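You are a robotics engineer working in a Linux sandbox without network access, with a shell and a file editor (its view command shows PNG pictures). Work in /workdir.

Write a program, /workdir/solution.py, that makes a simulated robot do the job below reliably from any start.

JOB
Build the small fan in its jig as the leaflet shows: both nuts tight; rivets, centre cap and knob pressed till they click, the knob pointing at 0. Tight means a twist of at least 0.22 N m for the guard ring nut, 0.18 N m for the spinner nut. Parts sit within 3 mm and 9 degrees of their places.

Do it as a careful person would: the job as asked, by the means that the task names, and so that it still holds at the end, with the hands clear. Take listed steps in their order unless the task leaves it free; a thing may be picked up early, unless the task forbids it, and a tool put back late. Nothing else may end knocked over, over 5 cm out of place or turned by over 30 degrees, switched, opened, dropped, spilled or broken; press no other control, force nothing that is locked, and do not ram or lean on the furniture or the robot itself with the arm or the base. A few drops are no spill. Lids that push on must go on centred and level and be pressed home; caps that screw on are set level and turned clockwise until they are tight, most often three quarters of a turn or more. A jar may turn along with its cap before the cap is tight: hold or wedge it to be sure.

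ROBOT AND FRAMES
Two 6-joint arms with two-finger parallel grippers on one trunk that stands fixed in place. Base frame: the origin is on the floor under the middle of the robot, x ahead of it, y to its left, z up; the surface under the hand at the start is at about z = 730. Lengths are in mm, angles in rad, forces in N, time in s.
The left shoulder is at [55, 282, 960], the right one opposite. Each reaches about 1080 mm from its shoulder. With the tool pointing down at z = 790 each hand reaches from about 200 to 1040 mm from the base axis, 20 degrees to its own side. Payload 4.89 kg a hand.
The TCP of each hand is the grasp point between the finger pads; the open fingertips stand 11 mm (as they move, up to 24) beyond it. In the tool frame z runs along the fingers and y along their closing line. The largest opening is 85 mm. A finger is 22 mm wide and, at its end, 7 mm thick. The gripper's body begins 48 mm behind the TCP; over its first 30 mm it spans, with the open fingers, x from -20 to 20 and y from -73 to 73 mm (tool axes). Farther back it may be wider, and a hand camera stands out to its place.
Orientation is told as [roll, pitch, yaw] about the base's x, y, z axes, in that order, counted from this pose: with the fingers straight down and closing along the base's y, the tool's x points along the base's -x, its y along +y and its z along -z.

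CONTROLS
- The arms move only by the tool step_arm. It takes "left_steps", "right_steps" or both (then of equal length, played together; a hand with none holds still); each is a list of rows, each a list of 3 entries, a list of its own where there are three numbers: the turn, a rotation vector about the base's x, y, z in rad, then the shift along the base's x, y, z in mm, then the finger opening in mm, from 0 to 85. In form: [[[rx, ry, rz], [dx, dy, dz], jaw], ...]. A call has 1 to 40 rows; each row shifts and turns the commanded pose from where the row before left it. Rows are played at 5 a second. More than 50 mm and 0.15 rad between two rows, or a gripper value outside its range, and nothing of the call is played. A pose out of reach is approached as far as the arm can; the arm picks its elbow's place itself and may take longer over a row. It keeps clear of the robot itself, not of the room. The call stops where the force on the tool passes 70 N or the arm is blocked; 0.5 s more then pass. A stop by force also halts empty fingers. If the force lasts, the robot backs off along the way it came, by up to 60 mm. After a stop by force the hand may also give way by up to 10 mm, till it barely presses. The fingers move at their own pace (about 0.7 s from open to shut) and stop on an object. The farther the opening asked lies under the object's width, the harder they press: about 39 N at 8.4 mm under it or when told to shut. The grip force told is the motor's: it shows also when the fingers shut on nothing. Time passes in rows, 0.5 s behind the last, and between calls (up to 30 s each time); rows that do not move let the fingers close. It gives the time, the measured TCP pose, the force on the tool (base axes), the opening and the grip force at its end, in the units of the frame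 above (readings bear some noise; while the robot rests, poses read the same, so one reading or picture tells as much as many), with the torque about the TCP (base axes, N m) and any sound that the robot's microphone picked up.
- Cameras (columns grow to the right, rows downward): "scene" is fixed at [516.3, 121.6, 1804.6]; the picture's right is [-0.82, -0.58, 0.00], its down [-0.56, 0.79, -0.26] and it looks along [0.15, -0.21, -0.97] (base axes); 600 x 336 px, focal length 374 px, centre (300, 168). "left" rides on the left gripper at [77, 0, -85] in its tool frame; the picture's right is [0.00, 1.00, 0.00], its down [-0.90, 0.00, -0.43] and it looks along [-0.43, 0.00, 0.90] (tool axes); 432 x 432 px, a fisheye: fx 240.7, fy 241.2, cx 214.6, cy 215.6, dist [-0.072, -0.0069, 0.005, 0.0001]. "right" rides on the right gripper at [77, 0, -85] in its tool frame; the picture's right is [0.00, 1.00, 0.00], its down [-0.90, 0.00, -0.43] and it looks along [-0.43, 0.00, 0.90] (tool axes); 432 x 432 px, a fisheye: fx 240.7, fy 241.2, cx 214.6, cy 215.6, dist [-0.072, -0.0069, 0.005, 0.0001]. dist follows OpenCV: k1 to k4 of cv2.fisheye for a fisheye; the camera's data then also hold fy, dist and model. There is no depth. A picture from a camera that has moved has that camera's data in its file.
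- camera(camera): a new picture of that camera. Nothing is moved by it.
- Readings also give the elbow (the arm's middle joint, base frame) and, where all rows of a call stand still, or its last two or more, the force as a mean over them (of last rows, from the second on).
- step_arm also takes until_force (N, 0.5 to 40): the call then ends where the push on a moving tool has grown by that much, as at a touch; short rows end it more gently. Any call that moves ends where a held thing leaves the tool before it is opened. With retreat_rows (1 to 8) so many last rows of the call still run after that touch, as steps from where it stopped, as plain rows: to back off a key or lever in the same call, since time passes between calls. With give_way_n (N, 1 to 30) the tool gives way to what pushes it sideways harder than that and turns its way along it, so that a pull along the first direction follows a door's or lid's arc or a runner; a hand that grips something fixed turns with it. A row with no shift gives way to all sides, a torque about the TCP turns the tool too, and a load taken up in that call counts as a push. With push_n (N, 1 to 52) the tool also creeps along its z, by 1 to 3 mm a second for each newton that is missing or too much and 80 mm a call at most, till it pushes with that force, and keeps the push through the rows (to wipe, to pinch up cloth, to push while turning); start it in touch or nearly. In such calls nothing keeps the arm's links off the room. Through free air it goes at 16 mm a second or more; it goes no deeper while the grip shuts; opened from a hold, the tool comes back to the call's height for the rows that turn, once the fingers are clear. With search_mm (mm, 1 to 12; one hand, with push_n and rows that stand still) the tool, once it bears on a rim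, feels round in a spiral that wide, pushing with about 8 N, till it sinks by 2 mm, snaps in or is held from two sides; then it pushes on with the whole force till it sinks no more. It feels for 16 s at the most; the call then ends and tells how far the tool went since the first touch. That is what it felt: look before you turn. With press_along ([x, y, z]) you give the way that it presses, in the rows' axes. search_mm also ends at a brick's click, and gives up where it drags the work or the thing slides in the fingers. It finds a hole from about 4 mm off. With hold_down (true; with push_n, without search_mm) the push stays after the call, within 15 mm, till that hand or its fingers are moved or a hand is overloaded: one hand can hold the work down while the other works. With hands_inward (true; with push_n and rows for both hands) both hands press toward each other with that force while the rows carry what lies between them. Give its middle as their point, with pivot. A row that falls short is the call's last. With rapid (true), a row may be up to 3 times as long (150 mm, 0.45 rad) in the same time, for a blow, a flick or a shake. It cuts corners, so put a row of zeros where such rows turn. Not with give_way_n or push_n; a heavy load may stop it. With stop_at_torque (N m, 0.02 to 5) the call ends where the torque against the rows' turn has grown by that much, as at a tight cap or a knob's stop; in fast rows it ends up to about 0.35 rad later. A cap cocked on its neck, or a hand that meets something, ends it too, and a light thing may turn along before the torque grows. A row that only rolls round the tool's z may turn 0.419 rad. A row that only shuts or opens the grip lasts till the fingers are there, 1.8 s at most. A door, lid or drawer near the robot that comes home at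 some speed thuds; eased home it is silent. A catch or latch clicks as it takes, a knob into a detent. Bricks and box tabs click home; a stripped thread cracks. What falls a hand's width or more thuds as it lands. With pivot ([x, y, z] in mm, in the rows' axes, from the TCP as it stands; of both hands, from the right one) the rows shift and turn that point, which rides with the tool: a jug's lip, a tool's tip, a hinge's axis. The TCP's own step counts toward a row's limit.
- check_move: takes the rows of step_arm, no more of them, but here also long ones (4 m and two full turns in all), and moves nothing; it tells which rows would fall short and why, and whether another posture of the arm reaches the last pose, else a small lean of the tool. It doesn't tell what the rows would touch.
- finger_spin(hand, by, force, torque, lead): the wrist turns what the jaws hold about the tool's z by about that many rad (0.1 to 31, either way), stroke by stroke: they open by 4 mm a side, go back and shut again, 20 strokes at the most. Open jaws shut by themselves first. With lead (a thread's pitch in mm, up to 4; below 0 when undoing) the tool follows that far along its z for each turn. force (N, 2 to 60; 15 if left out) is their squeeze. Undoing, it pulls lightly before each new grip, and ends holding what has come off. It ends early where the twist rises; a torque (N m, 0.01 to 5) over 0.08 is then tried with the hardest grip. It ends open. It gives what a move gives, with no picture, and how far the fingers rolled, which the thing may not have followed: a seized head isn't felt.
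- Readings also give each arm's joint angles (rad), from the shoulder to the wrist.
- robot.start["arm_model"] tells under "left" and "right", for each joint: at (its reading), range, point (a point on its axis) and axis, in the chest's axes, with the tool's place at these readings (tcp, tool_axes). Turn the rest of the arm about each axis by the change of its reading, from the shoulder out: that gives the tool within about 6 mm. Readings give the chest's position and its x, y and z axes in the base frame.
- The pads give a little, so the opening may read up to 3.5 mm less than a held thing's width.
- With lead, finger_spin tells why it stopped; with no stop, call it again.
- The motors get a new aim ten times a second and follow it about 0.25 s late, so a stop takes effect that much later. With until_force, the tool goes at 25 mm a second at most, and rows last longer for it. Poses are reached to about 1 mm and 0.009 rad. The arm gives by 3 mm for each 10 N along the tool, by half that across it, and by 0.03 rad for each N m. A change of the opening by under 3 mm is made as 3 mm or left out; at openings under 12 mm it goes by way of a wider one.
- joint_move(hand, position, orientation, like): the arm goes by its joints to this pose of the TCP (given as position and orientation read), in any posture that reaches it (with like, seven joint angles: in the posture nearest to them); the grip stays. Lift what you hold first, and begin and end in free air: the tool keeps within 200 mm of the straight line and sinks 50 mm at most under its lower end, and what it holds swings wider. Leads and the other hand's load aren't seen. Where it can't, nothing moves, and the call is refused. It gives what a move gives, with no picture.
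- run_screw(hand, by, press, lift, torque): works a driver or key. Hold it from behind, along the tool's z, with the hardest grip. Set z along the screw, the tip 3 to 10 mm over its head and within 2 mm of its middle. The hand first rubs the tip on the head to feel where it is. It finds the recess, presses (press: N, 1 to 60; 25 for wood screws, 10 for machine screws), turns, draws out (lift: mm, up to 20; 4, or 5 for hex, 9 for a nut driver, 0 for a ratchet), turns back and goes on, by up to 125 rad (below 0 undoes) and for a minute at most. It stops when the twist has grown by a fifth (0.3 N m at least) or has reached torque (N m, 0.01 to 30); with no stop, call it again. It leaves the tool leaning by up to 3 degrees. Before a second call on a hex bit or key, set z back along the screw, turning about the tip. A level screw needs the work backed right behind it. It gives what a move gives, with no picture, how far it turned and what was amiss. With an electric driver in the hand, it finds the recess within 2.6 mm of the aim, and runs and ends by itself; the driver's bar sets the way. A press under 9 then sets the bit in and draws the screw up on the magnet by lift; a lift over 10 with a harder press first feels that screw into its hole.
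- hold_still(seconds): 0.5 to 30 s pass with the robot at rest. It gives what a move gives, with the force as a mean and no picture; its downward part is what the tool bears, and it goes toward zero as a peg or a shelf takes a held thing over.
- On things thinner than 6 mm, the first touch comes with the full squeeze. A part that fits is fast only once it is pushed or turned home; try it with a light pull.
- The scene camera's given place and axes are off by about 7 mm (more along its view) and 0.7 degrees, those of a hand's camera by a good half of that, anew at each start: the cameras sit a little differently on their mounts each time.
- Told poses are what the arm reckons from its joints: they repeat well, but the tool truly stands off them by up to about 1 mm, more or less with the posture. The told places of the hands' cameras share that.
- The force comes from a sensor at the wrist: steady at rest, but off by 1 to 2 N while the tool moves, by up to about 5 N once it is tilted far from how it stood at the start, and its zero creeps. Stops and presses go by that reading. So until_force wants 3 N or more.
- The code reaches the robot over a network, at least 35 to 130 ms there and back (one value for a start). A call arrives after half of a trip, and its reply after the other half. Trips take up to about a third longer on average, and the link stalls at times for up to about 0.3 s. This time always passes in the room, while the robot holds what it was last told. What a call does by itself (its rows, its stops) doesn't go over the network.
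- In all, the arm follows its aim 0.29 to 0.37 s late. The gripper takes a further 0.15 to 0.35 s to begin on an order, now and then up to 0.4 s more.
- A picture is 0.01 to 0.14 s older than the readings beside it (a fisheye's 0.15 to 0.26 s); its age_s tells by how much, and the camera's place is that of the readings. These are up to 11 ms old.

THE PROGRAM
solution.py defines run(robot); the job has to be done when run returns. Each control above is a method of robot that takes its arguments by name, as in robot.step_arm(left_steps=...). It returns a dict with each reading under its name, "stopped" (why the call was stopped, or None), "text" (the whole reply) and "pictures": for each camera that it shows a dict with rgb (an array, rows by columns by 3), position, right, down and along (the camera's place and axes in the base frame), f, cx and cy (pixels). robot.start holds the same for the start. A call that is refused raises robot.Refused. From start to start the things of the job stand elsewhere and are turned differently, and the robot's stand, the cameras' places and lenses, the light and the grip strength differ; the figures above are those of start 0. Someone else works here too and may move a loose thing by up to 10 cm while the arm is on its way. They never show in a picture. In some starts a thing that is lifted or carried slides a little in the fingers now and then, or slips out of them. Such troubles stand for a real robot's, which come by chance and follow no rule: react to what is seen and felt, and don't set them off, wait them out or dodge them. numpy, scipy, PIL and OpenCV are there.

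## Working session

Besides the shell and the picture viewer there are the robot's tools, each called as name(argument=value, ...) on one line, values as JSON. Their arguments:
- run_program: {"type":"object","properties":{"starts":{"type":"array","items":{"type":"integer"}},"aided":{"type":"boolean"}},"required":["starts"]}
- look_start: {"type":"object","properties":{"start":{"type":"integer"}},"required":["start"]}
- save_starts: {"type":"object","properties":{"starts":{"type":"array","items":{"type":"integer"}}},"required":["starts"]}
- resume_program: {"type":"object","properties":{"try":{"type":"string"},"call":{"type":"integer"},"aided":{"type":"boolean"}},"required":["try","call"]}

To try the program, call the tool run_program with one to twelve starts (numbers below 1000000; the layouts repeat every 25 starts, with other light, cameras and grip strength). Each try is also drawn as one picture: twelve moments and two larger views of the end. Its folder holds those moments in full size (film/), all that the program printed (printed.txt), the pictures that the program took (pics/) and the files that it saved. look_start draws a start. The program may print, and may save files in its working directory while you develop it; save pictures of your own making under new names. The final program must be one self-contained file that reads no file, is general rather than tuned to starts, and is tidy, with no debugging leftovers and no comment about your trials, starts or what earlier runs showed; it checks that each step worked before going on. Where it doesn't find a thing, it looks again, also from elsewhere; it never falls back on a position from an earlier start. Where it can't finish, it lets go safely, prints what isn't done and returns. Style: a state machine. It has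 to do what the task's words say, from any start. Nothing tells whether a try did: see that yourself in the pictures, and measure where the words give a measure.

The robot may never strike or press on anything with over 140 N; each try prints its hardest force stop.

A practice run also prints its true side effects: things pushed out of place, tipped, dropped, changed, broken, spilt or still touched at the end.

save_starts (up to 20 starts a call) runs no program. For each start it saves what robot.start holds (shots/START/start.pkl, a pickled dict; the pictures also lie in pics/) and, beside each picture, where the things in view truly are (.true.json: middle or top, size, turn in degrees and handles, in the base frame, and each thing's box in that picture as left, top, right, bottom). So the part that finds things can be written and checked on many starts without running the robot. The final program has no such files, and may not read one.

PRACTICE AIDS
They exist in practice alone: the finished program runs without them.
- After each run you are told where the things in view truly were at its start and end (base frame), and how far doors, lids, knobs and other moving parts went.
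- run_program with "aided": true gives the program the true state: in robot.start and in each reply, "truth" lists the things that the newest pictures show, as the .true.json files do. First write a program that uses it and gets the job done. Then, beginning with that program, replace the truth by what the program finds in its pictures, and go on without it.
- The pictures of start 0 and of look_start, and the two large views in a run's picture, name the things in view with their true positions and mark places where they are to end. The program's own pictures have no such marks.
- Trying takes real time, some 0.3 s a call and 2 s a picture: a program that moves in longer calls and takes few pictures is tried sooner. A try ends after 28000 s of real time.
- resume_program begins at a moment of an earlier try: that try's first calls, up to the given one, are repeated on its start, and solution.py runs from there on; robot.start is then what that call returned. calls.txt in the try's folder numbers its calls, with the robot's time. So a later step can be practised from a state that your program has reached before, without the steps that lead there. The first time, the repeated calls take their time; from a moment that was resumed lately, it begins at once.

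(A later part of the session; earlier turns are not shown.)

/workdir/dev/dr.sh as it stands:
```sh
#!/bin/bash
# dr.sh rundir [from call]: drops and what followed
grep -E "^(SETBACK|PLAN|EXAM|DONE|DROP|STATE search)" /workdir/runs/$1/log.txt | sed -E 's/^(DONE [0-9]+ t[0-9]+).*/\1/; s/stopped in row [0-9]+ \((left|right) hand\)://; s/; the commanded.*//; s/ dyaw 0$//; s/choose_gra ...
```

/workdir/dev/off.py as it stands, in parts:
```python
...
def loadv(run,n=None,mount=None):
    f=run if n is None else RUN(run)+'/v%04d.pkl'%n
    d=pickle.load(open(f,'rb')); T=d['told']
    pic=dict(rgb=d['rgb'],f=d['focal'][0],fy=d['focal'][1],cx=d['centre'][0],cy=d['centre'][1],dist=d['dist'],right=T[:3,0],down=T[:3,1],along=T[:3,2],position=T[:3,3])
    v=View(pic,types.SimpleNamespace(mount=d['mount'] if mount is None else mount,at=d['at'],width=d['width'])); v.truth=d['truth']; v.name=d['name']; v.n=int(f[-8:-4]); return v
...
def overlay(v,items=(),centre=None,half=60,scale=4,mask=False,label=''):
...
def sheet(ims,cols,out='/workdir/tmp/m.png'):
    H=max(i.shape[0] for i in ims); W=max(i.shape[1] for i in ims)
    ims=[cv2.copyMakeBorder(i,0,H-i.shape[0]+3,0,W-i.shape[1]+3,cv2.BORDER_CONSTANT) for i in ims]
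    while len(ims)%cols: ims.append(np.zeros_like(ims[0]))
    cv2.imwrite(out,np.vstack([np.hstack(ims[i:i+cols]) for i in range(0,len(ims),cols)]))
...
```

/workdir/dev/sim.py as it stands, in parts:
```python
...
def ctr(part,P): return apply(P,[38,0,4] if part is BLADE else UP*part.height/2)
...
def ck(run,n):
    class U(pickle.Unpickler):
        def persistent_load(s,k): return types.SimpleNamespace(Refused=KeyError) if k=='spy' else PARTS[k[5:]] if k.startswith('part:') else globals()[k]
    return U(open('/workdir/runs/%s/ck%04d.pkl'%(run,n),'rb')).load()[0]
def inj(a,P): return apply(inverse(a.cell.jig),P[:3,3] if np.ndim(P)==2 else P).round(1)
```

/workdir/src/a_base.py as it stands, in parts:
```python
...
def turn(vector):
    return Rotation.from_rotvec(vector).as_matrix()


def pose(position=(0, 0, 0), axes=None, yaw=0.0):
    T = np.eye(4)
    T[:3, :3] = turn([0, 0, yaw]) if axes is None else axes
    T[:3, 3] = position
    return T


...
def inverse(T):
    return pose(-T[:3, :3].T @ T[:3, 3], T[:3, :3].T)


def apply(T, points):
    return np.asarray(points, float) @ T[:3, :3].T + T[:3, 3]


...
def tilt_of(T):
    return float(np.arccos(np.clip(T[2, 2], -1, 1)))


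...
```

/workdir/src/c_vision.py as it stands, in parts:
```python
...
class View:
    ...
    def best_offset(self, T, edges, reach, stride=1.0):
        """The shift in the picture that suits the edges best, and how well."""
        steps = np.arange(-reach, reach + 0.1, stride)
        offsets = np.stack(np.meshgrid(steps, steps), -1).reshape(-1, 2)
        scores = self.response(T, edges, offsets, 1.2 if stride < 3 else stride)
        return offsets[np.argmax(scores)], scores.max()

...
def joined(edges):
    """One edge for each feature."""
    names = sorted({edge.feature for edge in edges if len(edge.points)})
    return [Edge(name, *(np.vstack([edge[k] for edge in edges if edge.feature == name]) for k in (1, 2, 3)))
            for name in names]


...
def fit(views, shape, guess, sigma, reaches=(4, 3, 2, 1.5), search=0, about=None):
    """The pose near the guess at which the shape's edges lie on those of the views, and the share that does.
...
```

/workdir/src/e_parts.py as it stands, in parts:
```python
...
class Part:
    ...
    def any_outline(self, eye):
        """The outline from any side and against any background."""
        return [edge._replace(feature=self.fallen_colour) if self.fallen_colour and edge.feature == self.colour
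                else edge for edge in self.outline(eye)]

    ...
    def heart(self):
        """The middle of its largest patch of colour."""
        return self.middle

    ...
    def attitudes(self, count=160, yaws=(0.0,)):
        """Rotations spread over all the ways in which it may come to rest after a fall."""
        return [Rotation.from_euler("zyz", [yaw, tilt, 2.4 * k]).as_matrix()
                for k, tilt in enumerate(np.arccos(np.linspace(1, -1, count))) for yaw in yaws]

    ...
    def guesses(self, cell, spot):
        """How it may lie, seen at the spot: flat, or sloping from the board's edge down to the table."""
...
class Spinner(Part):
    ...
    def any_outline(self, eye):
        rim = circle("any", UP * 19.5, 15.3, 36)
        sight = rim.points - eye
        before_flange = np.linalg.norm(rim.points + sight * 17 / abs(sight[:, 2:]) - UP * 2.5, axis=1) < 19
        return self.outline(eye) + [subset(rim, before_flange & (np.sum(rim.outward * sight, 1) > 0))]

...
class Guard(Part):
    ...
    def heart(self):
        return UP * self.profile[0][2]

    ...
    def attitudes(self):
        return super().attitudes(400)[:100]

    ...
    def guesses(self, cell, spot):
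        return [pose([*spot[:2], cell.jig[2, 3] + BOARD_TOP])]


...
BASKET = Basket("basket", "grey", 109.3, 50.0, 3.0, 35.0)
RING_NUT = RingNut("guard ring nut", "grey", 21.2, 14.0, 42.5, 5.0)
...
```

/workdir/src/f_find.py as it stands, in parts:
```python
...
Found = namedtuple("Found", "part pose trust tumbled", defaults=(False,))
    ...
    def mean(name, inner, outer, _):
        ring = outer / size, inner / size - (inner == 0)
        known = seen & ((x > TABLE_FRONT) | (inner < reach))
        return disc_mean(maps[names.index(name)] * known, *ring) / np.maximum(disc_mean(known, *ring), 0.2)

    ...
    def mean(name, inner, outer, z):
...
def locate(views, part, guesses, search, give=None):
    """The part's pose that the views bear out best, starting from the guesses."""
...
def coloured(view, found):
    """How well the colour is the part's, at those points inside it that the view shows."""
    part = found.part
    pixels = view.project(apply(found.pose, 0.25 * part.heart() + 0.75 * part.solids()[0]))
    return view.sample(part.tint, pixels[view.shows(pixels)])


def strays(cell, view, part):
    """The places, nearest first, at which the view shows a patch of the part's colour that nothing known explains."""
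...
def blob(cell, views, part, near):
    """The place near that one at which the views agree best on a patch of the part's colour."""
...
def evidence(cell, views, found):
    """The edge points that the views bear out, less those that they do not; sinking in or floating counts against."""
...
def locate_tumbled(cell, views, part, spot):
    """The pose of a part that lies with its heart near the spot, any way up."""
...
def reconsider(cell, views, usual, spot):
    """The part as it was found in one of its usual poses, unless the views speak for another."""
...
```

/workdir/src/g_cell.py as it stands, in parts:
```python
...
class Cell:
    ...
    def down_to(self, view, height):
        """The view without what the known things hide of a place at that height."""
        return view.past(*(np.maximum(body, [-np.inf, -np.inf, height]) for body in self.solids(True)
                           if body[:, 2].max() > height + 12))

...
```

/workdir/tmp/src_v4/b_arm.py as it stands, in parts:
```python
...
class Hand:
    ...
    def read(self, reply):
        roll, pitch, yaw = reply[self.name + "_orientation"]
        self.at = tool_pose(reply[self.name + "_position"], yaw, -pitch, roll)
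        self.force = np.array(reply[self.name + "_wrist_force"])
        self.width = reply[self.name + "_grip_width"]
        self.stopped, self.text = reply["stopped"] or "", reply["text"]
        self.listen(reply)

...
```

```bash
cd /workdir && cat dev/off.py dev/sim.py tmp/t4.py; ls runs | tail -30; cat tmp/sub.py
```

```text
"""offline helpers: loads the program's sources"""
import glob,pickle,types,json,sys
for f in sorted(glob.glob('/workdir/src/*.py')): exec(compile(open(f).read(),f,'exec'))
np.set_printoptions(suppress=True,linewidth=200,precision=2)
def RUN(n): return glob.glob('/workdir/runs/%03d_*'%n)[0] if isinstance(n,int) else n
def loadv(run,n=None,mount=None):
    f=run if n is None else RUN(run)+'/v%04d.pkl'%n
    d=pickle.load(open(f,'rb')); T=d['told']
    pic=dict(rgb=d['rgb'],f=d['focal'][0],fy=d['focal'][1],cx=d['centre'][0],cy=d['centre'][1],dist=d['dist'],right=T[:3,0],down=T[:3,1],along=T[:3,2],position=T[:3,3])
    v=View(pic,types.SimpleNamespace(mount=d['mount'] if mount is None else mount,at=d['at'],width=d['width'])); v.truth=d['truth']; v.name=d['name']; v.n=int(f[-8:-4]); return v
def allv(run): return [loadv(f) for f in sorted(glob.glob(RUN(run)+'/v*.pkl'))]
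def startv(s,h):
    d=pickle.load(open(f'/workdir/shots/{s}/start.pkl','rb')); r,p,y=d[h+'_orientation']
    return View(d['pictures'][h],types.SimpleNamespace(mount=np.zeros(6),at=tool_pose(d[h+'_position'],y,-p,r),width=85))
def overlay(v,items=(),centre=None,half=60,scale=4,mask=False,label=''):
    im=v.rgb[...,::-1].copy()
    if mask: im[v.free==0]=im[v.free==0]//2+np.array([90,0,90],np.uint8)
    im=cv2.resize(im,None,fx=scale,fy=scale,interpolation=cv2.INTER_CUBIC)
    for shape,T in items:
        for e in shape(apply(inverse(T),v.eye)):
            for p in v.project(apply(T,e.points)): cv2.circle(im,tuple(np.round(((p+.5)*scale-.5)*4).astype(int)),4,(0,0,255),-1,cv2.LINE_AA,2)
    if centre is not None:
        c=v.project(centre) if len(centre)==3 else np.array(centre); c=np.clip(c,half,431-half).astype(int)
        im=im[int((c[1]-half)*scale):int((c[1]+half)*scale),int((c[0]-half)*scale):int((c[0]+half)*scale)].copy()
    cv2.putText(im,'%s %s'%(getattr(v,'n',''),label),(4,14),0,0.5,(0,255,255),1,cv2.LINE_AA)
    return im
def grid(v,T,ax,hw,hh,res,step=5):
    u,w={'z':([0,-1,0],[-1,0,0]),'x':([0,-1,0],[0,0,-1]),'y':([1,0,0],[0,0,-1])}[ax]
    A,B=np.meshgrid(np.arange(-hw,hw+1e-6,res),np.arange(-hh,hh+1e-6,res))
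    uv=v.project(apply(T,A[...,None]*np.array(u)+B[...,None]*np.array(w))).astype(np.float32)
    im=cv2.remap(v.rgb,uv[...,0],uv[...,1],cv2.INTER_CUBIC)[...,::-1].copy(); ov=im.copy()
    for a in np.arange(-(hw//step)*step,hw+1,step): x=int(round((a+hw)/res)); cv2.line(ov,(x,0),(x,im.shape[0]),(255,255,0),1)
    for b in np.arange(-(hh//step)*step,hh+1,step): y=int(round((b+hh)/res)); cv2.line(ov,(0,y),(im.shape[1],y),(255,255,0),1)
    im=cv2.addWeighted(im,0.75,ov,0.25,0)
    for a in np.arange(-(hw//step)*step,hw+1,step): cv2.putText(im,'%g'%(a*sum(u)+0),(int((a+hw)/res)+2,12),0,0.4,(0,255,255),1)
    for b in np.arange(-(hh//step)*step,hh+1,step): cv2.putText(im,'%g'%(b*sum(w)+0),(2,int((b+hh)/res)-2),0,0.4,(0,255,255),1)
    return im
def sheet(ims,cols,out='/workdir/tmp/m.png'):
    H=max(i.shape[0] for i in ims); W=max(i.shape[1] for i in ims)
    ims=[cv2.copyMakeBorder(i,0,H-i.shape[0]+3,0,W-i.shape[1]+3,cv2.BORDER_CONSTANT) for i in ims]
    while len(ims)%cols: ims.append(np.zeros_like(ims[0]))
    cv2.imwrite(out,np.vstack([np.hstack(ims[i:i+cols]) for i in range(0,len(ims),cols)]))
def truth(s):
    out=[]
    for c in ['scene','left','right']:
        for t in json.load(open(f'/workdir/shots/{s}/pics/000_{c}.true.json'))['things']:
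            if not any(o['name']==t['name'] and o['centre']==t['centre'] for o in out): out.append(t)
    return out
def views_of(r):
    out={}
    for l in open(f'/workdir/runs/{r}/log.txt'):
        if l.startswith('VIEW'): _,n,lab=l.strip().split(' ',2); out.setdefault(lab,[]).append(loadv('/workdir/runs/'+r,int(n)))
    return out
def jig_of(r): return pickle.load(open(f'/workdir/runs/{r}/jig.pkl','rb'))
exec(open('/workdir/dev/off.py').read())
import time
NAMES={'white guard basket':BASKET,'guard ring nut':RING_NUT,'rotor hub':HUB,'rotor blade':BLADE,'spinner nut':SPINNER,'green-rimmed grille':GRILLE,'push rivet':RIVET,'centre cap':CAP,'dial knob':KNOB}
SH={BASKET:'B',RING_NUT:'N',HUB:'H',BLADE:'b',SPINNER:'S',GRILLE:'G',RIVET:'r',CAP:'C',KNOB:'K'}
def ctr(part,P): return apply(P,[38,0,4] if part is BLADE else UP*part.height/2)
def fake(s,jig=None):
    r=types.SimpleNamespace(start=pickle.load(open(f'/workdir/shots/{s%25}/start.pkl','rb')),Refused=KeyError)
    a=Assembly(r); b=[t for t in truth(s%25) if t['name']=='small fan body'][0]
    a.cell.jig=pose([b['centre'][0]+83,b['centre'][1],730]) if jig is None else jig; a.cell.unseen=0; return a
PARTS={p.name:p for p in SH}; TN={v:k for k,v in NAMES.items()}
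def ck(run,n):
    class U(pickle.Unpickler):
        def persistent_load(s,k): return types.SimpleNamespace(Refused=KeyError) if k=='spy' else PARTS[k[5:]] if k.startswith('part:') else globals()[k]
    return U(open('/workdir/runs/%s/ck%04d.pkl'%(run,n),'rb')).load()[0]
def inj(a,P): return apply(inverse(a.cell.jig),P[:3,3] if np.ndim(P)==2 else P).round(1)
exec(open('/workdir/dev/sim.py').read())
import re
from multiprocessing import Pool
cases=[]
for d in sorted(glob.glob('/workdir/runs/024*')):
    for l in open(d+'/log.txt'):
        g=re.match(r'DROP (.*) row.*tilt (\d+) yaw (\S+) views \[(\d+), (\d+)\]',l)
        if g and SH[PARTS[g[1]]] in sys.argv[1] and (d[-3:],g[4])!=('110','158'): cases.append((d,g[1],int(g[2]),float(g[3]),int(g[4]),int(g[5])))
def one(c):
    d,name,tilt,yaw,n,m=c; V=[loadv(d,n),loadv(d,m)]; part=PARTS[name]; rng=np.random.default_rng(n)
    t=min([t for t in V[0].truth if t['name']==TN[part]],key=lambda t:abs(t['tilt']-tilt)+abs(t['yaw']-yaw)); tilt=t['tilt']; c=np.array(t['centre'],float)
    spot=c+heading(np.radians(yaw))*15*(part is BLADE)+rng.normal(0,8,3)
    t0=time.time(); spot=blob(V,part,spot); f=locate_tumbled(V,part,spot); P=f.pose
    s='%s %d %s t%d -> t%.0f err %s spot %s %.0fs'%(d[-3:],n,SH[part],tilt,np.degrees(tilt_of(P)),(ctr(part,P)-c).round(),(spot-centre_of(f)).round(),time.time()-t0)
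    al=sorted(set(ALL),reverse=True); other=[x for x in al if abs(x[2]-al[0][2])>20][:1]
    bad=abs(np.degrees(tilt_of(P))-tilt)>12 and part is not RING_NUT or np.abs(ctr(part,P)-c).max()>3.5
    return '!'*int(bad)+s+' '+str([(a,float(b),c) for a,b,c in al[:1]+other]),[overlay(v,[(part.any_side,P)],c,64 if part is BLADE else 48,2.25 if part is BLADE else 3,label='%s t%d'%(d[-3:],tilt)) for v in V],bad
with Pool(2) as p: R=p.map(one,cases,1)
for s,_,_ in R: print(s)
if any(r[2] for r in R): sheet([i for r in R if r[2] for i in r[1]][:12],4)
019_start2
019_start9
020_start2
021_start2
022_start100
022_start101
022_start102
022_start103
022_start107
022_start114
023_start100
023_start101
023_start102
023_start103
023_start104
023_start108
023_start111
023_start114
023_start115
023_start118
023_start121
023_start123
024_start105
024_start106
024_start109
024_start110
025_start130
025_start131
025_start134
025_start135
def sub(f, old, new, count=1):
    p='/workdir/src/'+f; s=open(p).read()
    assert s.count(old)>=1, ('NOT FOUND',f,old[:60])
    assert count!=1 or s.count(old)==1, ('MANY',f,old[:60])
    open(p,'w').write(s.replace(old,new))
```

```bash
cd /workdir && for r in 025_start130 025_start134 025_start135; do echo == $r; dev/dr.sh $r 130 | head -24; ls runs/$r/ck* | sed 's/.*ck//; s/.pkl//' | tr '\n' ' '; echo; ls runs/$r/v*.pkl | sed 's/.*\/v//; s/.pkl//' | tr '\n' ' '; echo; done
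```

```text
== 025_start130
EXAM 0.65  n 38 basket@[39.6,285.6,35] t1 err[-0.9,0.6,0.9] truetilt 0 dyaw -0
PLAN left cost 0.02 w 3 open 17 pick 1/0 put 0/15 seat tilt 0 [0,0,84]
DROP basket row 5 n 49 hand [16,283,187] [([32,239,34],0)]
STATE search n 52 t115
EXAM 0.64  n 61 basket@[32,239.6,34.8] t0 err[-0.4,0.6,0.7] truetilt 0 dyaw 1
PLAN left cost 0.02 w 3 open 17 pick 0/3 put 0/15 seat tilt 0 [0,0,84]
DONE 0 t177
EXAM 0.72  n 83 guard ring nut@[-168.9,100.2,16.3] t0 err[0.2,0.6,0.2] truetilt 0
PLAN left cost 0.04 w 42 open 56 pick 0/-32 put 0/7 seat tilt 0 [0,0,87]
DROP guard ring nut row 11 n 94 hand [-0,0,165] [([-26,20,96],3)]
EXAM find 0.50  n 104 guard ring nut@[0,0,94] t0 err[26.4,-20.1,-2.1] truetilt 3
STATE search n 104 t228
EXAM find 0.45 T n 115 guard ring nut@[8.1,-97.3,132.9] t0 err[34.7,-117.4,36.8] truetilt 3
STATE search n 115 t265
EXAM find 0.45 T n 123 guard ring nut@[-34.1,-92,133.2] t0 err[-7.5,-112.2,37.1] truetilt 3
EXAM find 0.44 T n 130 guard ring nut@[13.1,98.2,136.7] t0 err[39.2,78.1,40.6] truetilt 3
STATE search n 130 t305
STATE search n 132 t310
STATE search n 135 t322
EXAM find 0.45 T n 144 guard ring nut@[-105.6,25.8,132.7] t0 err[-79.3,5.4,36.6] truetilt 3
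STATE search n 144 t344
EXAM find 0.45 T n 153 guard ring nut@[-107,-21.1,129.4] t0 err[-80.5,-41.5,33.3] truetilt 3
STATE search n 153 t367
EXAM find 0.45 T n 162 guard ring nut@[-255.1,428,15] t0 err[-230,407.1,-81.1] truetilt 3
0033 0038 0049 0052 0055 0061 0068 0079 0083 0094 0097 0104 0108 0115 0117 0123 0130 0132 0135 0138 0144 0147 0153 0156 0162 0168 0171 0177 0183 0189 0192 0199 0205 0208 0215 0217 0223 0229 0231 0233 0239 0245 0248 0255 0261 0264 0271 0277 0280 0287 0293 0296 
0003 0005 0007 0009 0011 0013 0016 0018 0020 0022 0024 0026 0028 0031 0033 0036 0038 0041 0055 0057 0059 0061 0064 0070 0077 0079 0081 0083 0086 0100 0102 0104 0108 0111 0113 0115 0117 0119 0121 0123 0126 0128 0130 0132 0135 0138 0140 0142 0144 0147 0149 0151 0153 0156 0158 0160 0162 0164 0166 0168 0171 0173 0175 0177 0179 0181 0183 0186 0195 0197 0199 0202 0211 0213 0215 0217 0219 0221 0223 0225 0227 0229 0231 0233 0235 0237 0239 0242 0251 0253 0255 0258 0267 0269 0271 0274 0283 0285 0287 0290 
== 025_start134
EXAM 0.73  n 38 guard ring nut@[-83.9,120.1,15.9] t1 err[0.3,-0.4,0] truetilt 0
PLAN left cost 0.84 w 42 open 56 pick 17/-51 put 17/7 board tilt 0 [-92,193,9]
EXAM 0.70  n 56 basket@[7.4,337.8,34] t0 err[0,-0.5,0.1] truetilt 0 dyaw -0
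PLAN left cost 0.04 w 3 open 17 pick 0/-17 put 0/14 seat tilt 0 [0,0,84]
DROP basket row 10 n 67 hand [5,198,190] [([3,164,68],29)]
STATE search n 70 t151
EXAM find 0.45 T n 79 basket@[-17.4,166.5,15] t0 err[-21.4,-11.8,-48.9] truetilt 26 dyaw 2
EXAM find 0.44 T n 85 basket@[-103.6,108.8,15] t0 err[-107.4,-69.8,-48.9] truetilt 26 dyaw 2
STATE search n 85 t188
EXAM find 0.45 T n 95 basket@[40.9,185.9,15] t0 err[36.9,7.7,-48.9] truetilt 26 dyaw 2
EXAM find 0.44 T n 101 basket@[-59.1,186.1,15] t0 err[-63.1,7.7,-48.9] truetilt 26 dyaw 2
STATE search n 101 t246
EXAM find 0.42  n 109 basket@[26.2,170.2,33.8] t6 err[22.2,-8,-30] truetilt 26 dyaw 15
STATE search n 109 t270
EXAM find 0.45 T n 117 basket@[22.1,125.1,15] t0 err[18.2,-53.1,-48.9] truetilt 26 dyaw 2
STATE search n 117 t294
STATE search n 119 t305
STATE search n 122 t317
EXAM find 0.45 T n 131 basket@[-68,256.4,15] t0 err[-72.2,78,-48.9] truetilt 26 dyaw 2
STATE search n 131 t341
EXAM find 0.45 T n 140 basket@[11.9,-234.2,44.1] t0 err[9,-412.4,-19.8] truetilt 26 dyaw 2
STATE search n 140 t370
EXAM find 0.45 T n 148 basket@[-29.8,-264.2,40.5] t0 err[-32.6,-442.5,-23.3] truetilt 26 dyaw 2
STATE search n 148 t393
0033 0038 0051 0056 0067 0070 0073 0079 0085 0088 0095 0101 0103 0109 0111 0117 0119 0122 0125 0131 0134 0140 0142 0148 0151 0154 0160 0162 0165 0167 0173 0175 0181 0183 0185 0187 0189 0196 0199 0202 0204 0210 0212 0218 0220 0226 0228 0231 
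0003 0005 0007 0009 0011 0013 0016 0018 0020 0022 0024 0026 0028 0031 0033 0036 0038 0041 0047 0054 0056 0059 0073 0075 0077 0079 0081 0083 0085 0088 0091 0093 0095 0097 0099 0101 0103 0105 0107 0109 0111 0113 0115 0117 0119 0122 0125 0127 0129 0131 0134 0136 0138 0140 0142 0144 0146 0148 0151 0154 0156 0158 0160 0162 0167 0169 0171 0173 0175 0177 0179 0181 0183 0185 0187 0189 0192 0194 0196 0199 0202 0204 0206 0208 0210 0212 0214 0216 0218 0220 0222 0224 0226 0228 
== 025_start135
EXAM 0.69  n 38 basket@[19.1,219.9,34.2] t0 err[-0.7,-0.4,0.2] truetilt 0
PLAN left cost 0.05 w 3 open 17 pick 0/21 put 0/23 seat tilt 0 [0,0,84]
DROP basket row 7 n 49 hand [-3,173,201] [([10,152,69],31)]
STATE search n 52 t118
EXAM find 0.45 T n 61 basket@[-10.2,148.2,15] t0 err[-10.9,-23.1,-19] truetilt 0 dyaw -32
STATE search n 61 t136
EXAM 0.67  n 71 basket@[0.3,171,34] t0 err[-0.4,-0.3,-0] truetilt 0
PLAN left cost 0.07 w 3 open 17 pick 0/44 put 0/23 seat tilt 0 [0,0,84]
DONE 0 t220
EXAM 0.74  n 93 guard ring nut@[-169.6,100,16] t0 err[-0.3,-0.4,-0] truetilt 0
PLAN left cost 0.02 w 42 open 56 pick 0/-18 put 0/-0 seat tilt 0 [0,0,87]
DROP guard ring nut row 6 n 104 hand [-57,34,173] [([-91,67,31],90)]
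STATE search n 107 t250
EXAM find 0.45 T n 117 guard ring nut@[-31.3,-94.5,132.4] t0 err[60.2,-161.8,101.5] truetilt 90
EXAM find 0.44 T n 124 guard ring nut@[-91.9,54.9,136.1] t0 err[-0.6,-12.4,105.1] truetilt 90
STATE search n 124 t295
EXAM find 0.45 T n 133 guard ring nut@[4.5,-231.7,43] t0 err[96.1,-299,12.1] truetilt 90
EXAM find 0.44 T n 139 guard ring nut@[44,-233.5,43] t0 err[135.6,-300.8,12.1] truetilt 90
STATE search n 139 t334
STATE search n 142 t345
EXAM find 0.45 T n 150 guard ring nut@[-106.5,24.7,136.3] t0 err[-15.1,-42.6,105.3] truetilt 90
STATE search n 150 t362
STATE search n 153 t373
EXAM find 0.45 T n 161 guard ring nut@[-108,-12.1,123.6] t0 err[-16.6,-79.4,92.6] truetilt 90
0033 0038 0049 0052 0055 0061 0064 0071 0078 0089 0093 0104 0107 0110 0117 0124 0127 0133 0139 0142 0144 0150 0153 0155 0161 0164 0166 0169 0175 0181 0183 0189 0192 0195 0201 0203 0209 0215 0217 0223 0229 0231 0237 0243 0245 0247 0253 0255 0257 0263 0266 0268 0274 0276 0282 0284 0286 0289 0291 0293 0295 0297 0303 0309 0311 0313 0316 0322 0328 0330 0332 0338 0344 
0003 0005 0007 0009 0011 0013 0016 0018 0020 0022 0024 0026 0028 0031 0033 0036 0038 0041 0055 0057 0059 0061 0064 0067 0069 0071 0074 0080 0087 0089 0091 0093 0096 0110 0113 0115 0117 0120 0122 0124 0127 0129 0131 0133 0135 0137 0139 0142 0144 0146 0148 0150 0153 0155 0157 0159 0161 0164 0166 0169 0171 0173 0175 0177 0179 0181 0183 0185 0187 0189 0192 0195 0197 0199 0201 0203 0205 0207 0209 0211 0213 0215 0217 0219 0221 0223 0225 0227 0229 0231 0233 0235 0237 0239 0241 0243 0245 0247 0249 0251 0253 0255 0257 0259 0261 0263 0266 0268 0270 0272 0274 0276 0278 0280 0282 0284 0286 0291 0293 0295 0297 0299 0301 0303 0305 0307 0309 0311 0313 0316 0318 0320 0322 0324 0326 0328 0330 0332 0334 0336 0338 0340 0342 0344 
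```

```bash
cd /workdir && cat > tmp/t8.py <<'E'
exec(open('/workdir/dev/sim.py').read())
from multiprocessing import Pool
cases=[('025_start130',104,RING_NUT,[108],[100,102,104]),('025_start134',70,BASKET,[73],[75,77,79]),('025_start135',107,RING_NUT,[110],[113,115,117]),('025_start135',107,RING_NUT,[127],[120,122,124])]
def one(c):
    run,n,part,sv,ev=c; a=ck(run,n); cell=a.cell; d='/workdir/runs/'+run; out=[]
    cell.loose=[f for f in cell.loose if f.part is not part]
    S=[loadv(d,k) for k in sv]; V=[loadv(d,k) for k in ev]
    t=[t for t in V[0].truth if t['name']==TN[part]][0]; c=np.array(t['centre'],float)
    out.append('%s true %s tilt %s'%(run,inj(a,c),t['tilt']))
    for v in S: out.append(' strays %d %s'%(v.n,[inj(a,p).round().tolist() for p in strays(cell,v,part)]))
    t0=time.time()
    near=c+[10,-8,-10]
    spot=blob(cell,V[:2],part,near); spot2=blob(cell,V,part,spot)
    usual=locate(V[:2],part,part.guesses(cell,near),10)
    f=reconsider(cell,V,usual,spot2)
    o=locate_tumbled(cell,[cell.down_to(v,spot2[2]) for v in V],part,spot2)
    out.append(' spot %s %s usual %.2f -> %s %.2f T%d tilt %.0f | other %s %.2f tilt %.0f  %.0fs'%(inj(a,spot),inj(a,spot2),usual.trust,inj(a,ctr(part,f.pose)),f.trust,f.tumbled,np.degrees(tilt_of(f.pose)),inj(a,ctr(part,o.pose)),o.trust,np.degrees(tilt_of(o.pose)),time.time()-t0))
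    h=200 if part is BASKET else 70
    return '\n'.join(out),[overlay(cell.down_to(v,spot2[2]),[(part.any_side,o.pose)],c,h,140/h,mask=True) for v in S+V]
with Pool(2) as p: R=p.map(one,cases,1)
for s,_ in R: print(s)
sheet([i for r in R for i in r[1]],4)
E
python3 tmp/t8.py
```

```text
multiprocessing.pool.RemoteTraceback: 
"""
Traceback (most recent call last):
  File "/workdir/tmp/t8.py", line 8, in one
    t=[t for t in V[0].truth if t['name']==TN[part]][0]; c=np.array(t['centre'],float)
                                           ~~^^^^^^
KeyError: <__main__.RingNut object at 0x7f63e474e990>
"""

The above exception was the direct cause of the following exception:

Traceback (most recent call last):
  File "/workdir/tmp/t8.py", line 20, in <module>
    with Pool(2) as p: R=p.map(one,cases,1)
                         ~~~~~^^^^^^^^^^^^^
KeyError: <__main__.RingNut object at 0x7f63e474f610>
```

View /workdir/tmp/m.png

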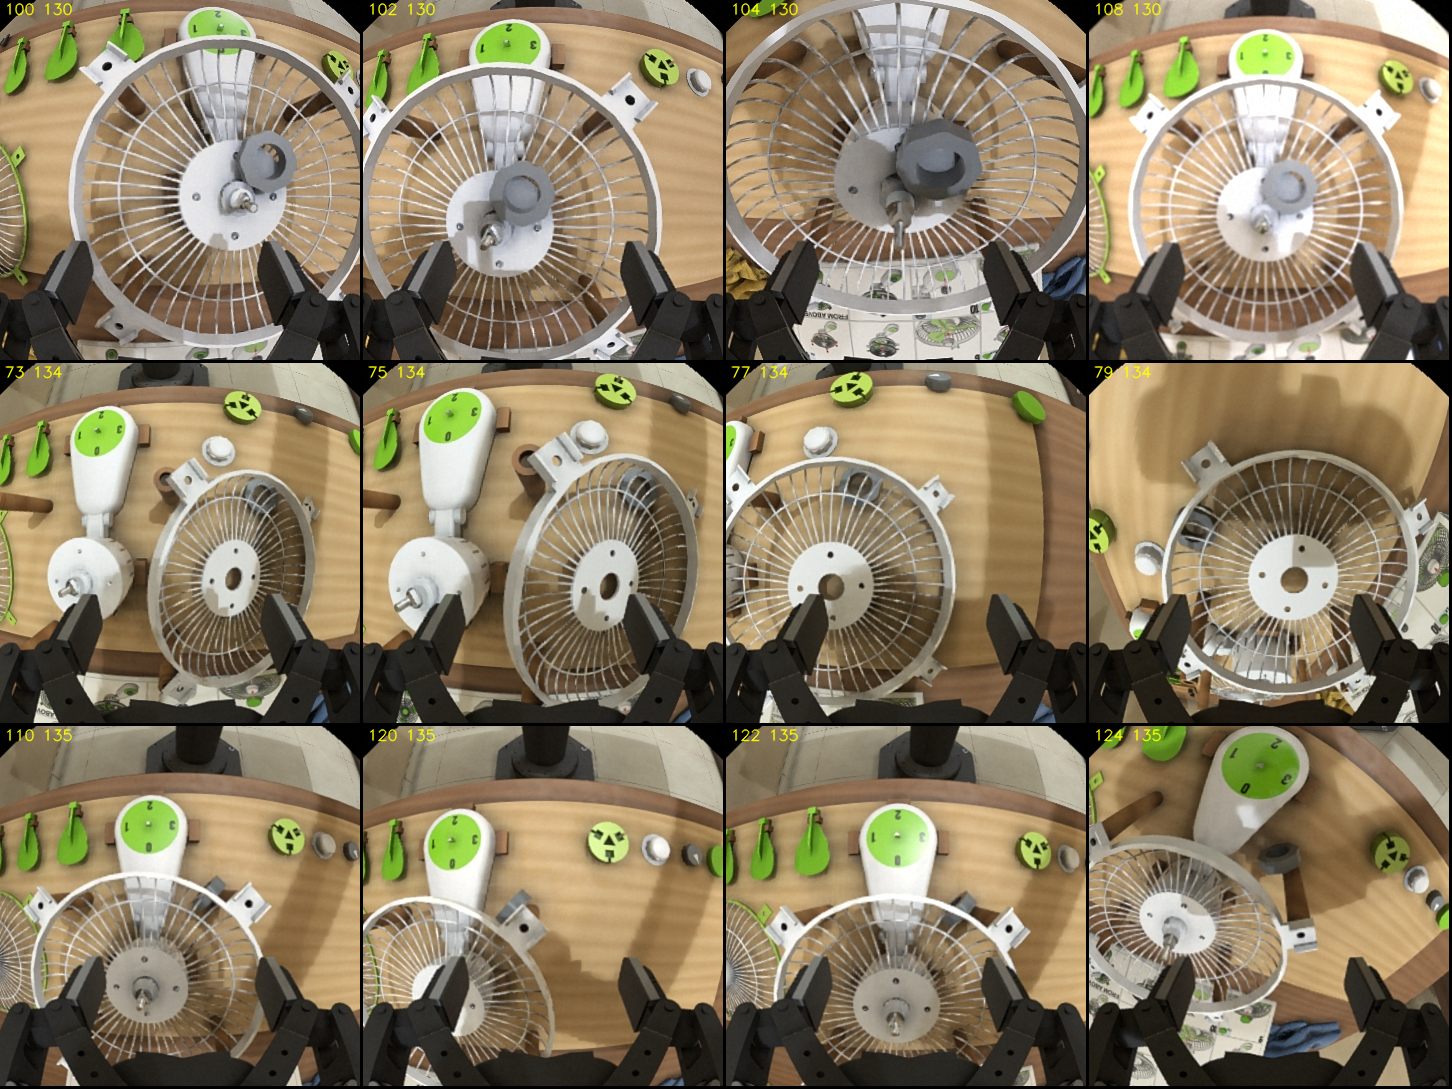

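```bash
cd /workdir && sed -i 's/run,n,part,sv,ev=c;/run,n,part,sv,ev=cases[c];/; s/p.map(one,cases,1)/p.map(one,range(len(cases)),1)/' tmp/t8.py && python3 tmp/t8.py
```

```text
025_start130 true [-26.3  20.2  96.1] tilt 3
 strays 108 [[-20.0, 21.0, 95.0]]
 spot [-24.3  20.2  86.1] [-24.3  20.2  86.1] usual 0.00 -> [-767.4    9.5 -722.9] 0.00 T0 tilt 0 | other [-23.8  12.4  95.3] 0.17 tilt 113  2s
025_start134 true [  2.9 164.3  67.9] tilt 29
 strays 73 [[-17.0, 166.0, 15.0], [39.0, 162.0, 15.0], [-106.0, 115.0, 15.0], [10.0, 128.0, 15.0]]
 spot [-11.1 164.3   7.9] [-19.1 160.3  32.9] usual 0.17 -> [ 12.9 160.7  26.1] 0.17 T0 tilt 3 | other [-26.2 153.8  34.8] 0.11 tilt 12  4s
025_start135 true [-91.4  67.4  31. ] tilt 90
 strays 110 []
 spot [-89.4  63.4  36. ] [-89.4  63.4  36. ] usual 0.01 -> [-80.9  63.8  16. ] 0.01 T0 tilt 0 | other [-90.8  67.5  30.8] 0.31 tilt 112  1s
025_start135 true [-91.4  67.4  31. ] tilt 90
 strays 127 [[4.0, -237.0, 43.0]]
 spot [-89.4  67.4  16. ] [-89.4  67.4  26. ] usual 0.04 -> [-79.   52.9  15.9] 0.04 T0 tilt 0 | other [-91.1  67.7  28.7] 0.36 tilt 88  1s
```

View /workdir/tmp/m.png

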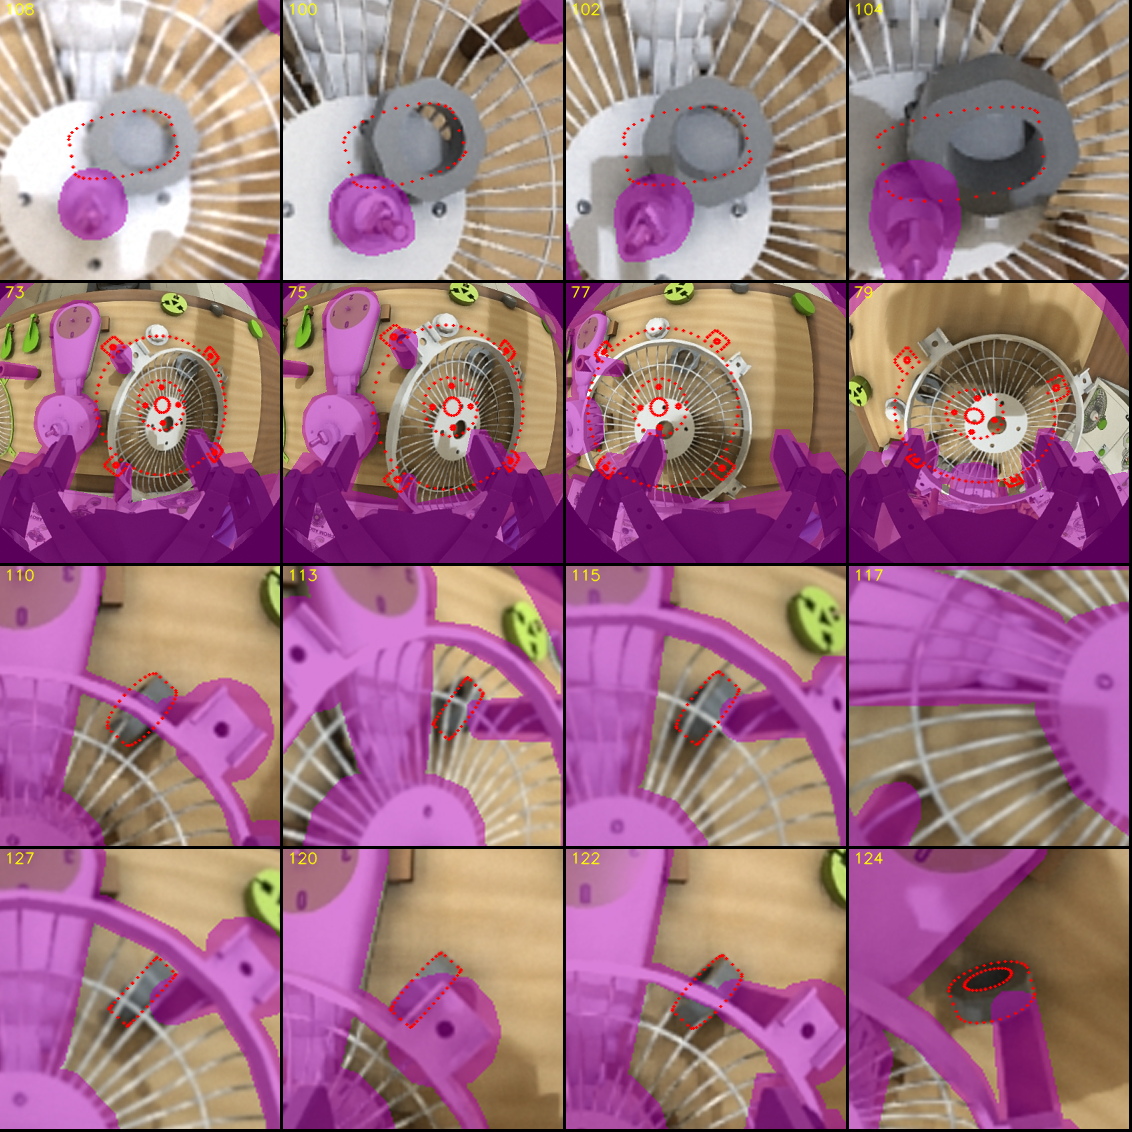

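```bash
cd /workdir && cat > tmp/t9.py <<'E'
exec(open('/workdir/dev/sim.py').read())
def test(run,n,part,ev,spot,Ptrue):
    a=ck(run,n); cell=a.cell; d='/workdir/runs/'+run
    cell.loose=[f for f in cell.loose if f.part is not part]
    V=[loadv(d,k) for k in ev]; spot=apply(cell.jig,spot); views=[cell.down_to(v,spot[2]) for v in V]
    def promise(P): return sum(view.best_offset(P, joined(part.any_outline(apply(inverse(P), view.eye))), 16, 4.0)[1] for view in views)
    G=sorted(((promise(pose(spot,R)@pose(-part.heart())),np.degrees(tilt_of(pose(axes=R)))) for R in part.attitudes()),reverse=True)
    print([(round(float(p),2),int(t)) for p,t in G[:14]])
    P=cell.jig@Ptrue; print('true promise',promise(P),'at spot',promise(pose(spot,P[:3,:3])@pose(-part.heart())))
    Q,sh=fit(views,part.any_outline,P,(15,15,15,.2,.2,.2),(7,5,4,3),16,pose(apply(P,part.middle))); print('rough',sh,inj(a,ctr(part,Q)),np.degrees(tilt_of(Q)))
    Q,sh=fit(views,part.any_side,P,(4,4,4,.1,.1,.1),(4,3,2,1.5),0,pose(apply(P,part.middle))); print('fine',sh,inj(a,ctr(part,Q)),np.degrees(tilt_of(Q)),evidence(cell,views,Found(part,Q,1)),[coloured(v,Found(part,Q,1)).mean() for v in views])
    h=200 if part is BASKET else 70
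    ims=[overlay(v,[(part.any_side,Q)],ctr(part,Q),h,180/h) for v in views]
    for v in views[-1:]:
        w=copy(v); w.rgb=np.repeat((v.features[part.tint]*255).astype(np.uint8)[...,None],3,2); ims.append(overlay(w,[],ctr(part,Q),h,180/h))
    return ims
ims=test('025_start130',104,RING_NUT,[100,102,104],[-24.3,20.2,86.1],pose([-26.3,20.2,89.1]))
R=turn([-np.radians(26),0,0])@turn([0,0,0.0])
ims+=test('025_start134',70,BASKET,[75,77,79],[-19,160,33],pose([3.9,178,63.9],R)@pose([0,0,-25]))
sheet(ims,4)
E
python3 tmp/t9.py
```

```text
[(1.38, 101), (1.35, 74), (1.33, 102), (1.32, 118), (1.28, 80), (1.28, 115), (1.27, 64), (1.24, 111), (1.22, 89), (1.2, 95), (1.2, 70), (1.19, 92), (1.18, 94), (1.17, 109)]
true promise 0.9174831846339555 at spot 1.0023466643880568
rough 0.1693121693121693 [-23.8  21.6  76.8] 23.32272825689874
fine 0.1827956989247312 [-27.1  20.2  97. ] 6.686006371254814 -38.0 [np.float32(0.37118053), np.float32(0.83867884), np.float32(0.9274778)]
[(1.31, 30), (1.29, 53), (1.29, 34), (1.27, 27), (1.27, 40), (1.26, 21), (1.22, 31), (1.2, 54), (1.2, 14), (1.2, 17), (1.19, 49), (1.19, 36), (1.19, 44), (1.19, 58)]
true promise 2.610929415518777 at spot 1.2038536800450754
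rough 0.20689655172413793 [  8.1 171.5  56.5] 28.367076522224092
fine 0.4387755102040816 [  4.1 177.6  63.6] 25.474884529292325 5.180266637238674 [np.float32(0.77084076), np.float32(0.9292469), np.float32(0.98697704)]
```

View /workdir/tmp/m.png

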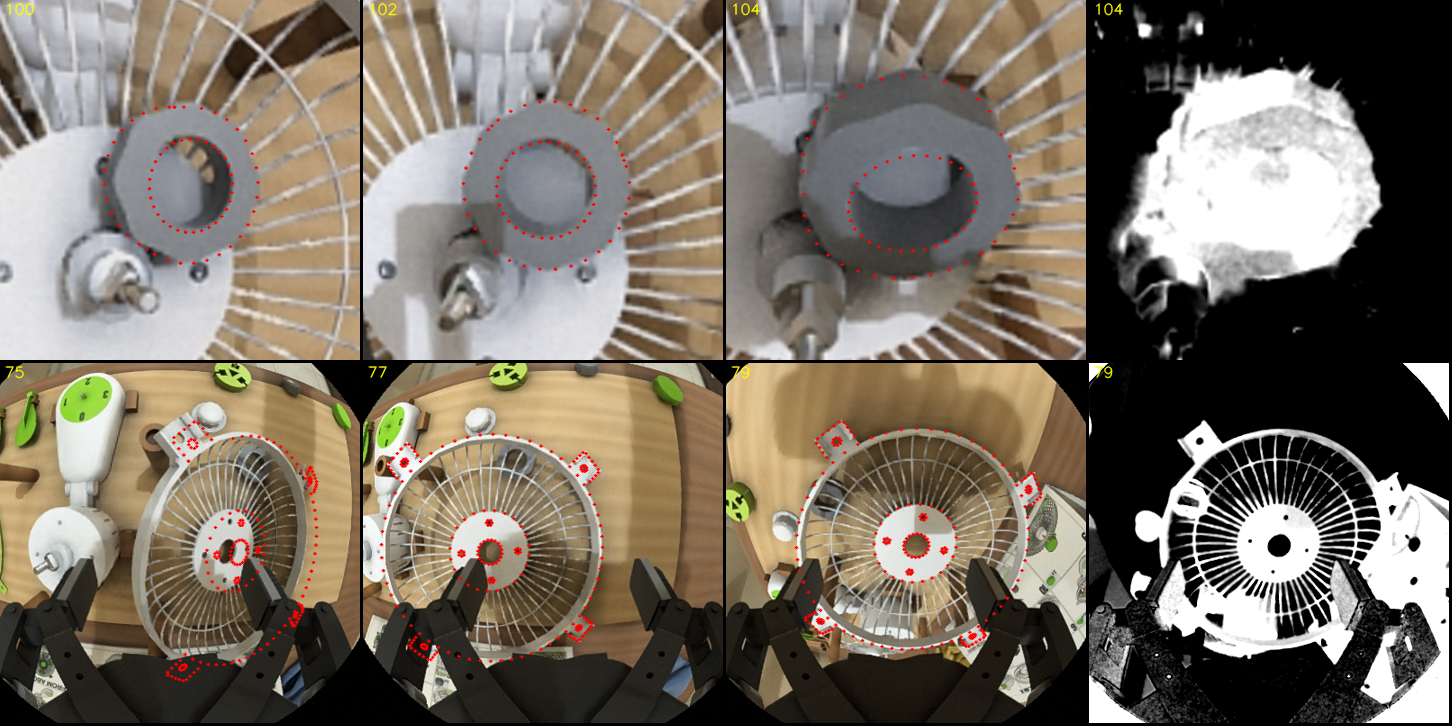

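```bash
cd /workdir && ls runs/024_start105 | grep -v '^v0' | head -20; grep -h DROP runs/024*/log.txt | cut -c1-150 | head -60; cat dev/e11.py | head -50
```

```text
calls.txt
ck0039.pkl
ck0059.pkl
ck0066.pkl
ck0090.pkl
ck0110.pkl
ck0130.pkl
ck0137.pkl
ck0157.pkl
ck0177.pkl
ck0187.pkl
ck0207.pkl
ck0227.pkl
ck0247.pkl
ck0267.pkl
ck0287.pkl
ck0307.pkl
ck0327.pkl
ck0347.pkl
film
DROP blade row 2 up 108 from [-107. -142.] to [-138. -150.   13.] tilt 13 yaw -1.0 views [53, 55]
DROP trouble blade no grasp fits
DROP blade row 3 up 125 from [-97. -77.] to [-178. -108.   23.] tilt 30 yaw -9.0 views [80, 82]
DROP not seen blade
DROP blade row 3 up 72 from [ -84. -174.] to [-149. -224.   13.] tilt 13 yaw -3.0 views [104, 106]
DROP blade row 8 up 127 from [  6. -69.] to [ -62. -124.   14.] tilt 24 yaw 0.0 views [124, 126]
DROP trouble blade no grasp fits
DROP centre cap row 3 up 73 from [-129.  279.] to [-159.  345.   17.] tilt 0 yaw 44.0 views [151, 153]
DROP centre cap row 7 up 119 from [-75. 162.] to [-101.  218.   17.] tilt 0 yaw 32.0 views [171, 173]
DROP trouble centre cap it is no longer where it was
DROP knob row 1 up 63 from [-155.  260.] to [-188.  319.   17.] tilt 0 yaw -10.0 views [201, 203]
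DROP knob row 4 up 87 from [-117.  200.] to [-135.  333.   17.] tilt 0 yaw 94.0 views [221, 223]
DROP knob row 4 up 62 from [-107.  263.] to [-122.  306.   17.] tilt 0 yaw 68.0 views [241, 243]
DROP knob row 6 up 76 from [-86. 211.] to [-97. 241.  17.] tilt 0 yaw 37.0 views [261, 263]
DROP spinner nut row 8 up 128 from [-52.  75.] to [-107.  102.   24.] tilt 124 yaw 117.0 views [281, 283]
DROP end 1
DROP hub row 4 up 127 from [-93.  96.] to [-169.  196.   18.] tilt 180 yaw 158.0 views [301, 303]
DROP end 0
DROP guard ring nut row 2 up 128 from [-124.   73.] to [-153.   89.   16.] tilt 0 yaw -95.0 views [321, 323]
DROP guard ring nut row 7 up 156 from [-17.  11.] to [-66.  45.  16.] tilt 0 yaw -129.0 views [341, 343]
DROP trouble guard ring nut no grasp fits
DROP blade row 7 up 125 from [-15. -38.] to [-167.  -59.   30.] tilt 109 yaw 162.0 views [51, 53]
DROP end 0
DROP blade row 9 up 119 from [ 14. -42.] to [-65. -64.  13.] tilt 13 yaw 7.0 views [71, 73]
DROP trouble blade no grasp fits
DROP blade row 6 up 119 from [ -39. -122.] to [-65. -64.  13.] tilt 13 yaw 7.0 views [98, 100]
DROP trouble blade no grasp fits
DROP trouble centre cap the left hand was held up: stopped in row 8 (left hand): the held thing left the tool; the commanded pose is now the measured 
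DROP knob row 6 up 128 from [-79. 143.] to [-89. 144.  17.] tilt 0 yaw 124.0 views [139, 141]
DROP knob row 9 up 128 from [-51.  83.] to [-58. 103.  17.] tilt 0 yaw -178.0 views [159, 161]
DROP knob row 6 up 130 from [-34.  59.] to [-47.  83.  17.] tilt 0 yaw -166.0 views [179, 181]
DROP trouble knob no grasp fits
DROP spinner nut row 5 up 129 from [-122.  139.] to [-146.  175.   29.] tilt 34 yaw -24.0 views [206, 208]
DROP end 0
DROP trouble hub the fingers met something on the way down
DROP guard ring nut row 0 up 122 from [-153.   91.] to [-168.  101.   16.] tilt 0 yaw -95.0 views [242, 244]
DROP guard ring nut row 0 up 92 from [-145.   86.] to [-166.  101.   16.] tilt 0 yaw -94.0 views [264, 266]
DROP guard ring nut row 8 up 156 from [-17.  10.] to [-53.  39.  16.] tilt 0 yaw -66.0 views [284, 286]
DROP trouble guard ring nut no grasp fits
DROP blade row 6 up 124 from [-107.  -88.] to [-143. -134.   16.] tilt 6 yaw 22.0 views [53, 55]
DROP blade row 4 up 129 from [-103.  -79.] to [-132. -133.   17.] tilt 5 yaw 41.0 views [73, 75]
DROP blade row 5 up 129 from [-87. -47.] to [-143.  -80.   26.] tilt 140 yaw 129.0 views [93, 95]
DROP end 1
DROP not seen blade
DROP blade row 5 up 92 from [-110. -147.] to [-143.  -80.   26.] tilt 140 yaw 129.0 views [117, 119]
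DROP end 1
DROP centre cap row 6 up 90 from [-130.  239.] to [-159.  307.   17.] tilt 0 yaw -79.0 views [138, 140]
DROP end 0
DROP knob row 3 up 81 from [-159.  191.] to [-186.  245.   17.] tilt 0 yaw -177.0 views [158, 160]
DROP knob row 2 up 77 from [-133.  174.] to [-166.  224.   17.] tilt 0 yaw -166.0 views [178, 180]
DROP knob row 6 up 128 from [-64.  86.] to [-50. 178.  17.] tilt 180 yaw 47.0 views [198, 200]
DROP end 0
DROP spinner nut row 4 up 128 from [-89.  86.] to [-129.  123.   19.] tilt 0 yaw 7.0 views [218, 220]
DROP spinner nut row 5 up 129 from [-57.  55.] to [-116.  110.   28.] tilt 30 yaw 38.0 views [238, 240]
DROP end 0
DROP hub row 5 up 127 from [-118.   95.] to [-149.  122.   18.] tilt 0 yaw 52.0 views [259, 261]
DROP hub row 8 up 143 from [-30.  24.] to [-17.  65.  34.] tilt 90 yaw -168.0 views [279, 281]
DROP end 0
DROP trouble guard ring nut the fingers met something on the way down
DROP blade row 5 up 119 from [-55. -99.] to [-120. -141.   13.] tilt 13 yaw 1.0 views [57, 59]

# ---- drop experiment: how do parts come to rest?
import random
def drop_travel(a, rng, most=9):
    hand=a.plan.hand; cell=a.cell; part=a.found.part; rows=[]
    glide=hand.glide; hand.glide=lambda path,rest=2: rows.extend(path)
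    try: cell.travel(hand, cell.within_reach(hand, raised(a.goal @ inverse(a.held), 30)), apply(a.held, part.body()))
    finally: del hand.glide
    k=rng.randint(0,min(most,len(rows)-1)); out=[]
    for j,T in enumerate(rows[:k+3]):
        shift,rot=difference(hand.aim,T); out.append([rot.round(3).tolist(),shift.round(1).tolist(),0.0 if j<k-1 else min(85.0,a.plan.grasp.width+14)]); hand.aim=T
    hand.read(a.robot.step_arm(**{hand.name+'_steps':out})); hand.aim=hand.at; hand.jaw=min(85.0,a.plan.grasp.width+14); hand.play([],rest=5)
    return k
class Dropper(Assembly):
    part=BLADE
    step=property(lambda s: next(x for x in STEPS if x.part is s.part))
    def seats(s):
        hub=s.cell.in_jig([0,0,115])
        if s.part is BLADE: return [P@pose(BLADE_SEAT) for P in HUB.turns(hub)]
        if s.part is RIVET: return RIVET.turns(s.cell.in_jig([*POSTS[2,:2],135]))
        return s.part.turns(s.cell.in_jig([0,0,135]))
def run(robot):
    a=Dropper(Spy(robot)); cell=a.cell; a.survey(); rng=random.Random(int(cell.left.at[0,3]*10))
    todo=[f for p in (BLADE,CAP,KNOB,SPINNER,HUB,RING_NUT) for f in cell.loose if f.part is p and f.trust>0.6]
    for f in todo:
        a.part=f.part; a.found=f; a.setbacks=0
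        for trial in range(4):
            try:
                if a.examine()!=a.choose_grasp: note('DROP not seen',f.part.name); break
                a.choose_grasp(); a.pick(); z0=a.plan.pick[:3,3]; k=drop_travel(a,rng); hand=a.plan.hand; at=hand.at[:3,3]
                c0=apply(hand.at@a.held,f.part.middle); a.held=None
                cell.park(hand); a.robot.camera(camera='scene')
                L=[t for t in a.robot.truth if t['name']==NAMES[f.part] and all(np.linalg.norm(np.array(t['centre'])-apply(o.pose,[38,0,4]))>7 for o in cell.loose if o.part is BLADE and f.part is BLADE)]
                if not L: note('DROP lost',f.part.name,k); break
                t=min(L,key=lambda t:np.linalg.norm(t['centre']-c0)); c=np.array(t['centre'],float)
                V=cell.look_twice(cell.hand_for(c),c,f.part.viewing)
                note('DROP',f.part.name,'row',k,'up %.0f'%(at[2]-z0[2]),'from',apply(inverse(cell.jig),c0)[:2].round(),'to',apply(inverse(cell.jig),c).round(),'tilt',t['tilt'],'yaw',t['yaw'],'views',[v.n for v in V])
                cell.take_stock(V[-1],a.wanted())
                near=[o for o in cell.loose if o.part is f.part and np.linalg.norm(centre_of(o)-c)<25]
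                if t['tilt']>45 or not near:
                    cell.loose.append(Found(CAP,pose(c-UP*5),2.0)); note('DROP end',len(near)); break
                a.found=near[0]
            except (Setback,robot.Refused) as e:
                note('DROP trouble',f.part.name,e)
                try:
                    if a.plan: a.plan.hand.grip(70); a.held=None; a.lift()
                except Setback: pass
                break
```

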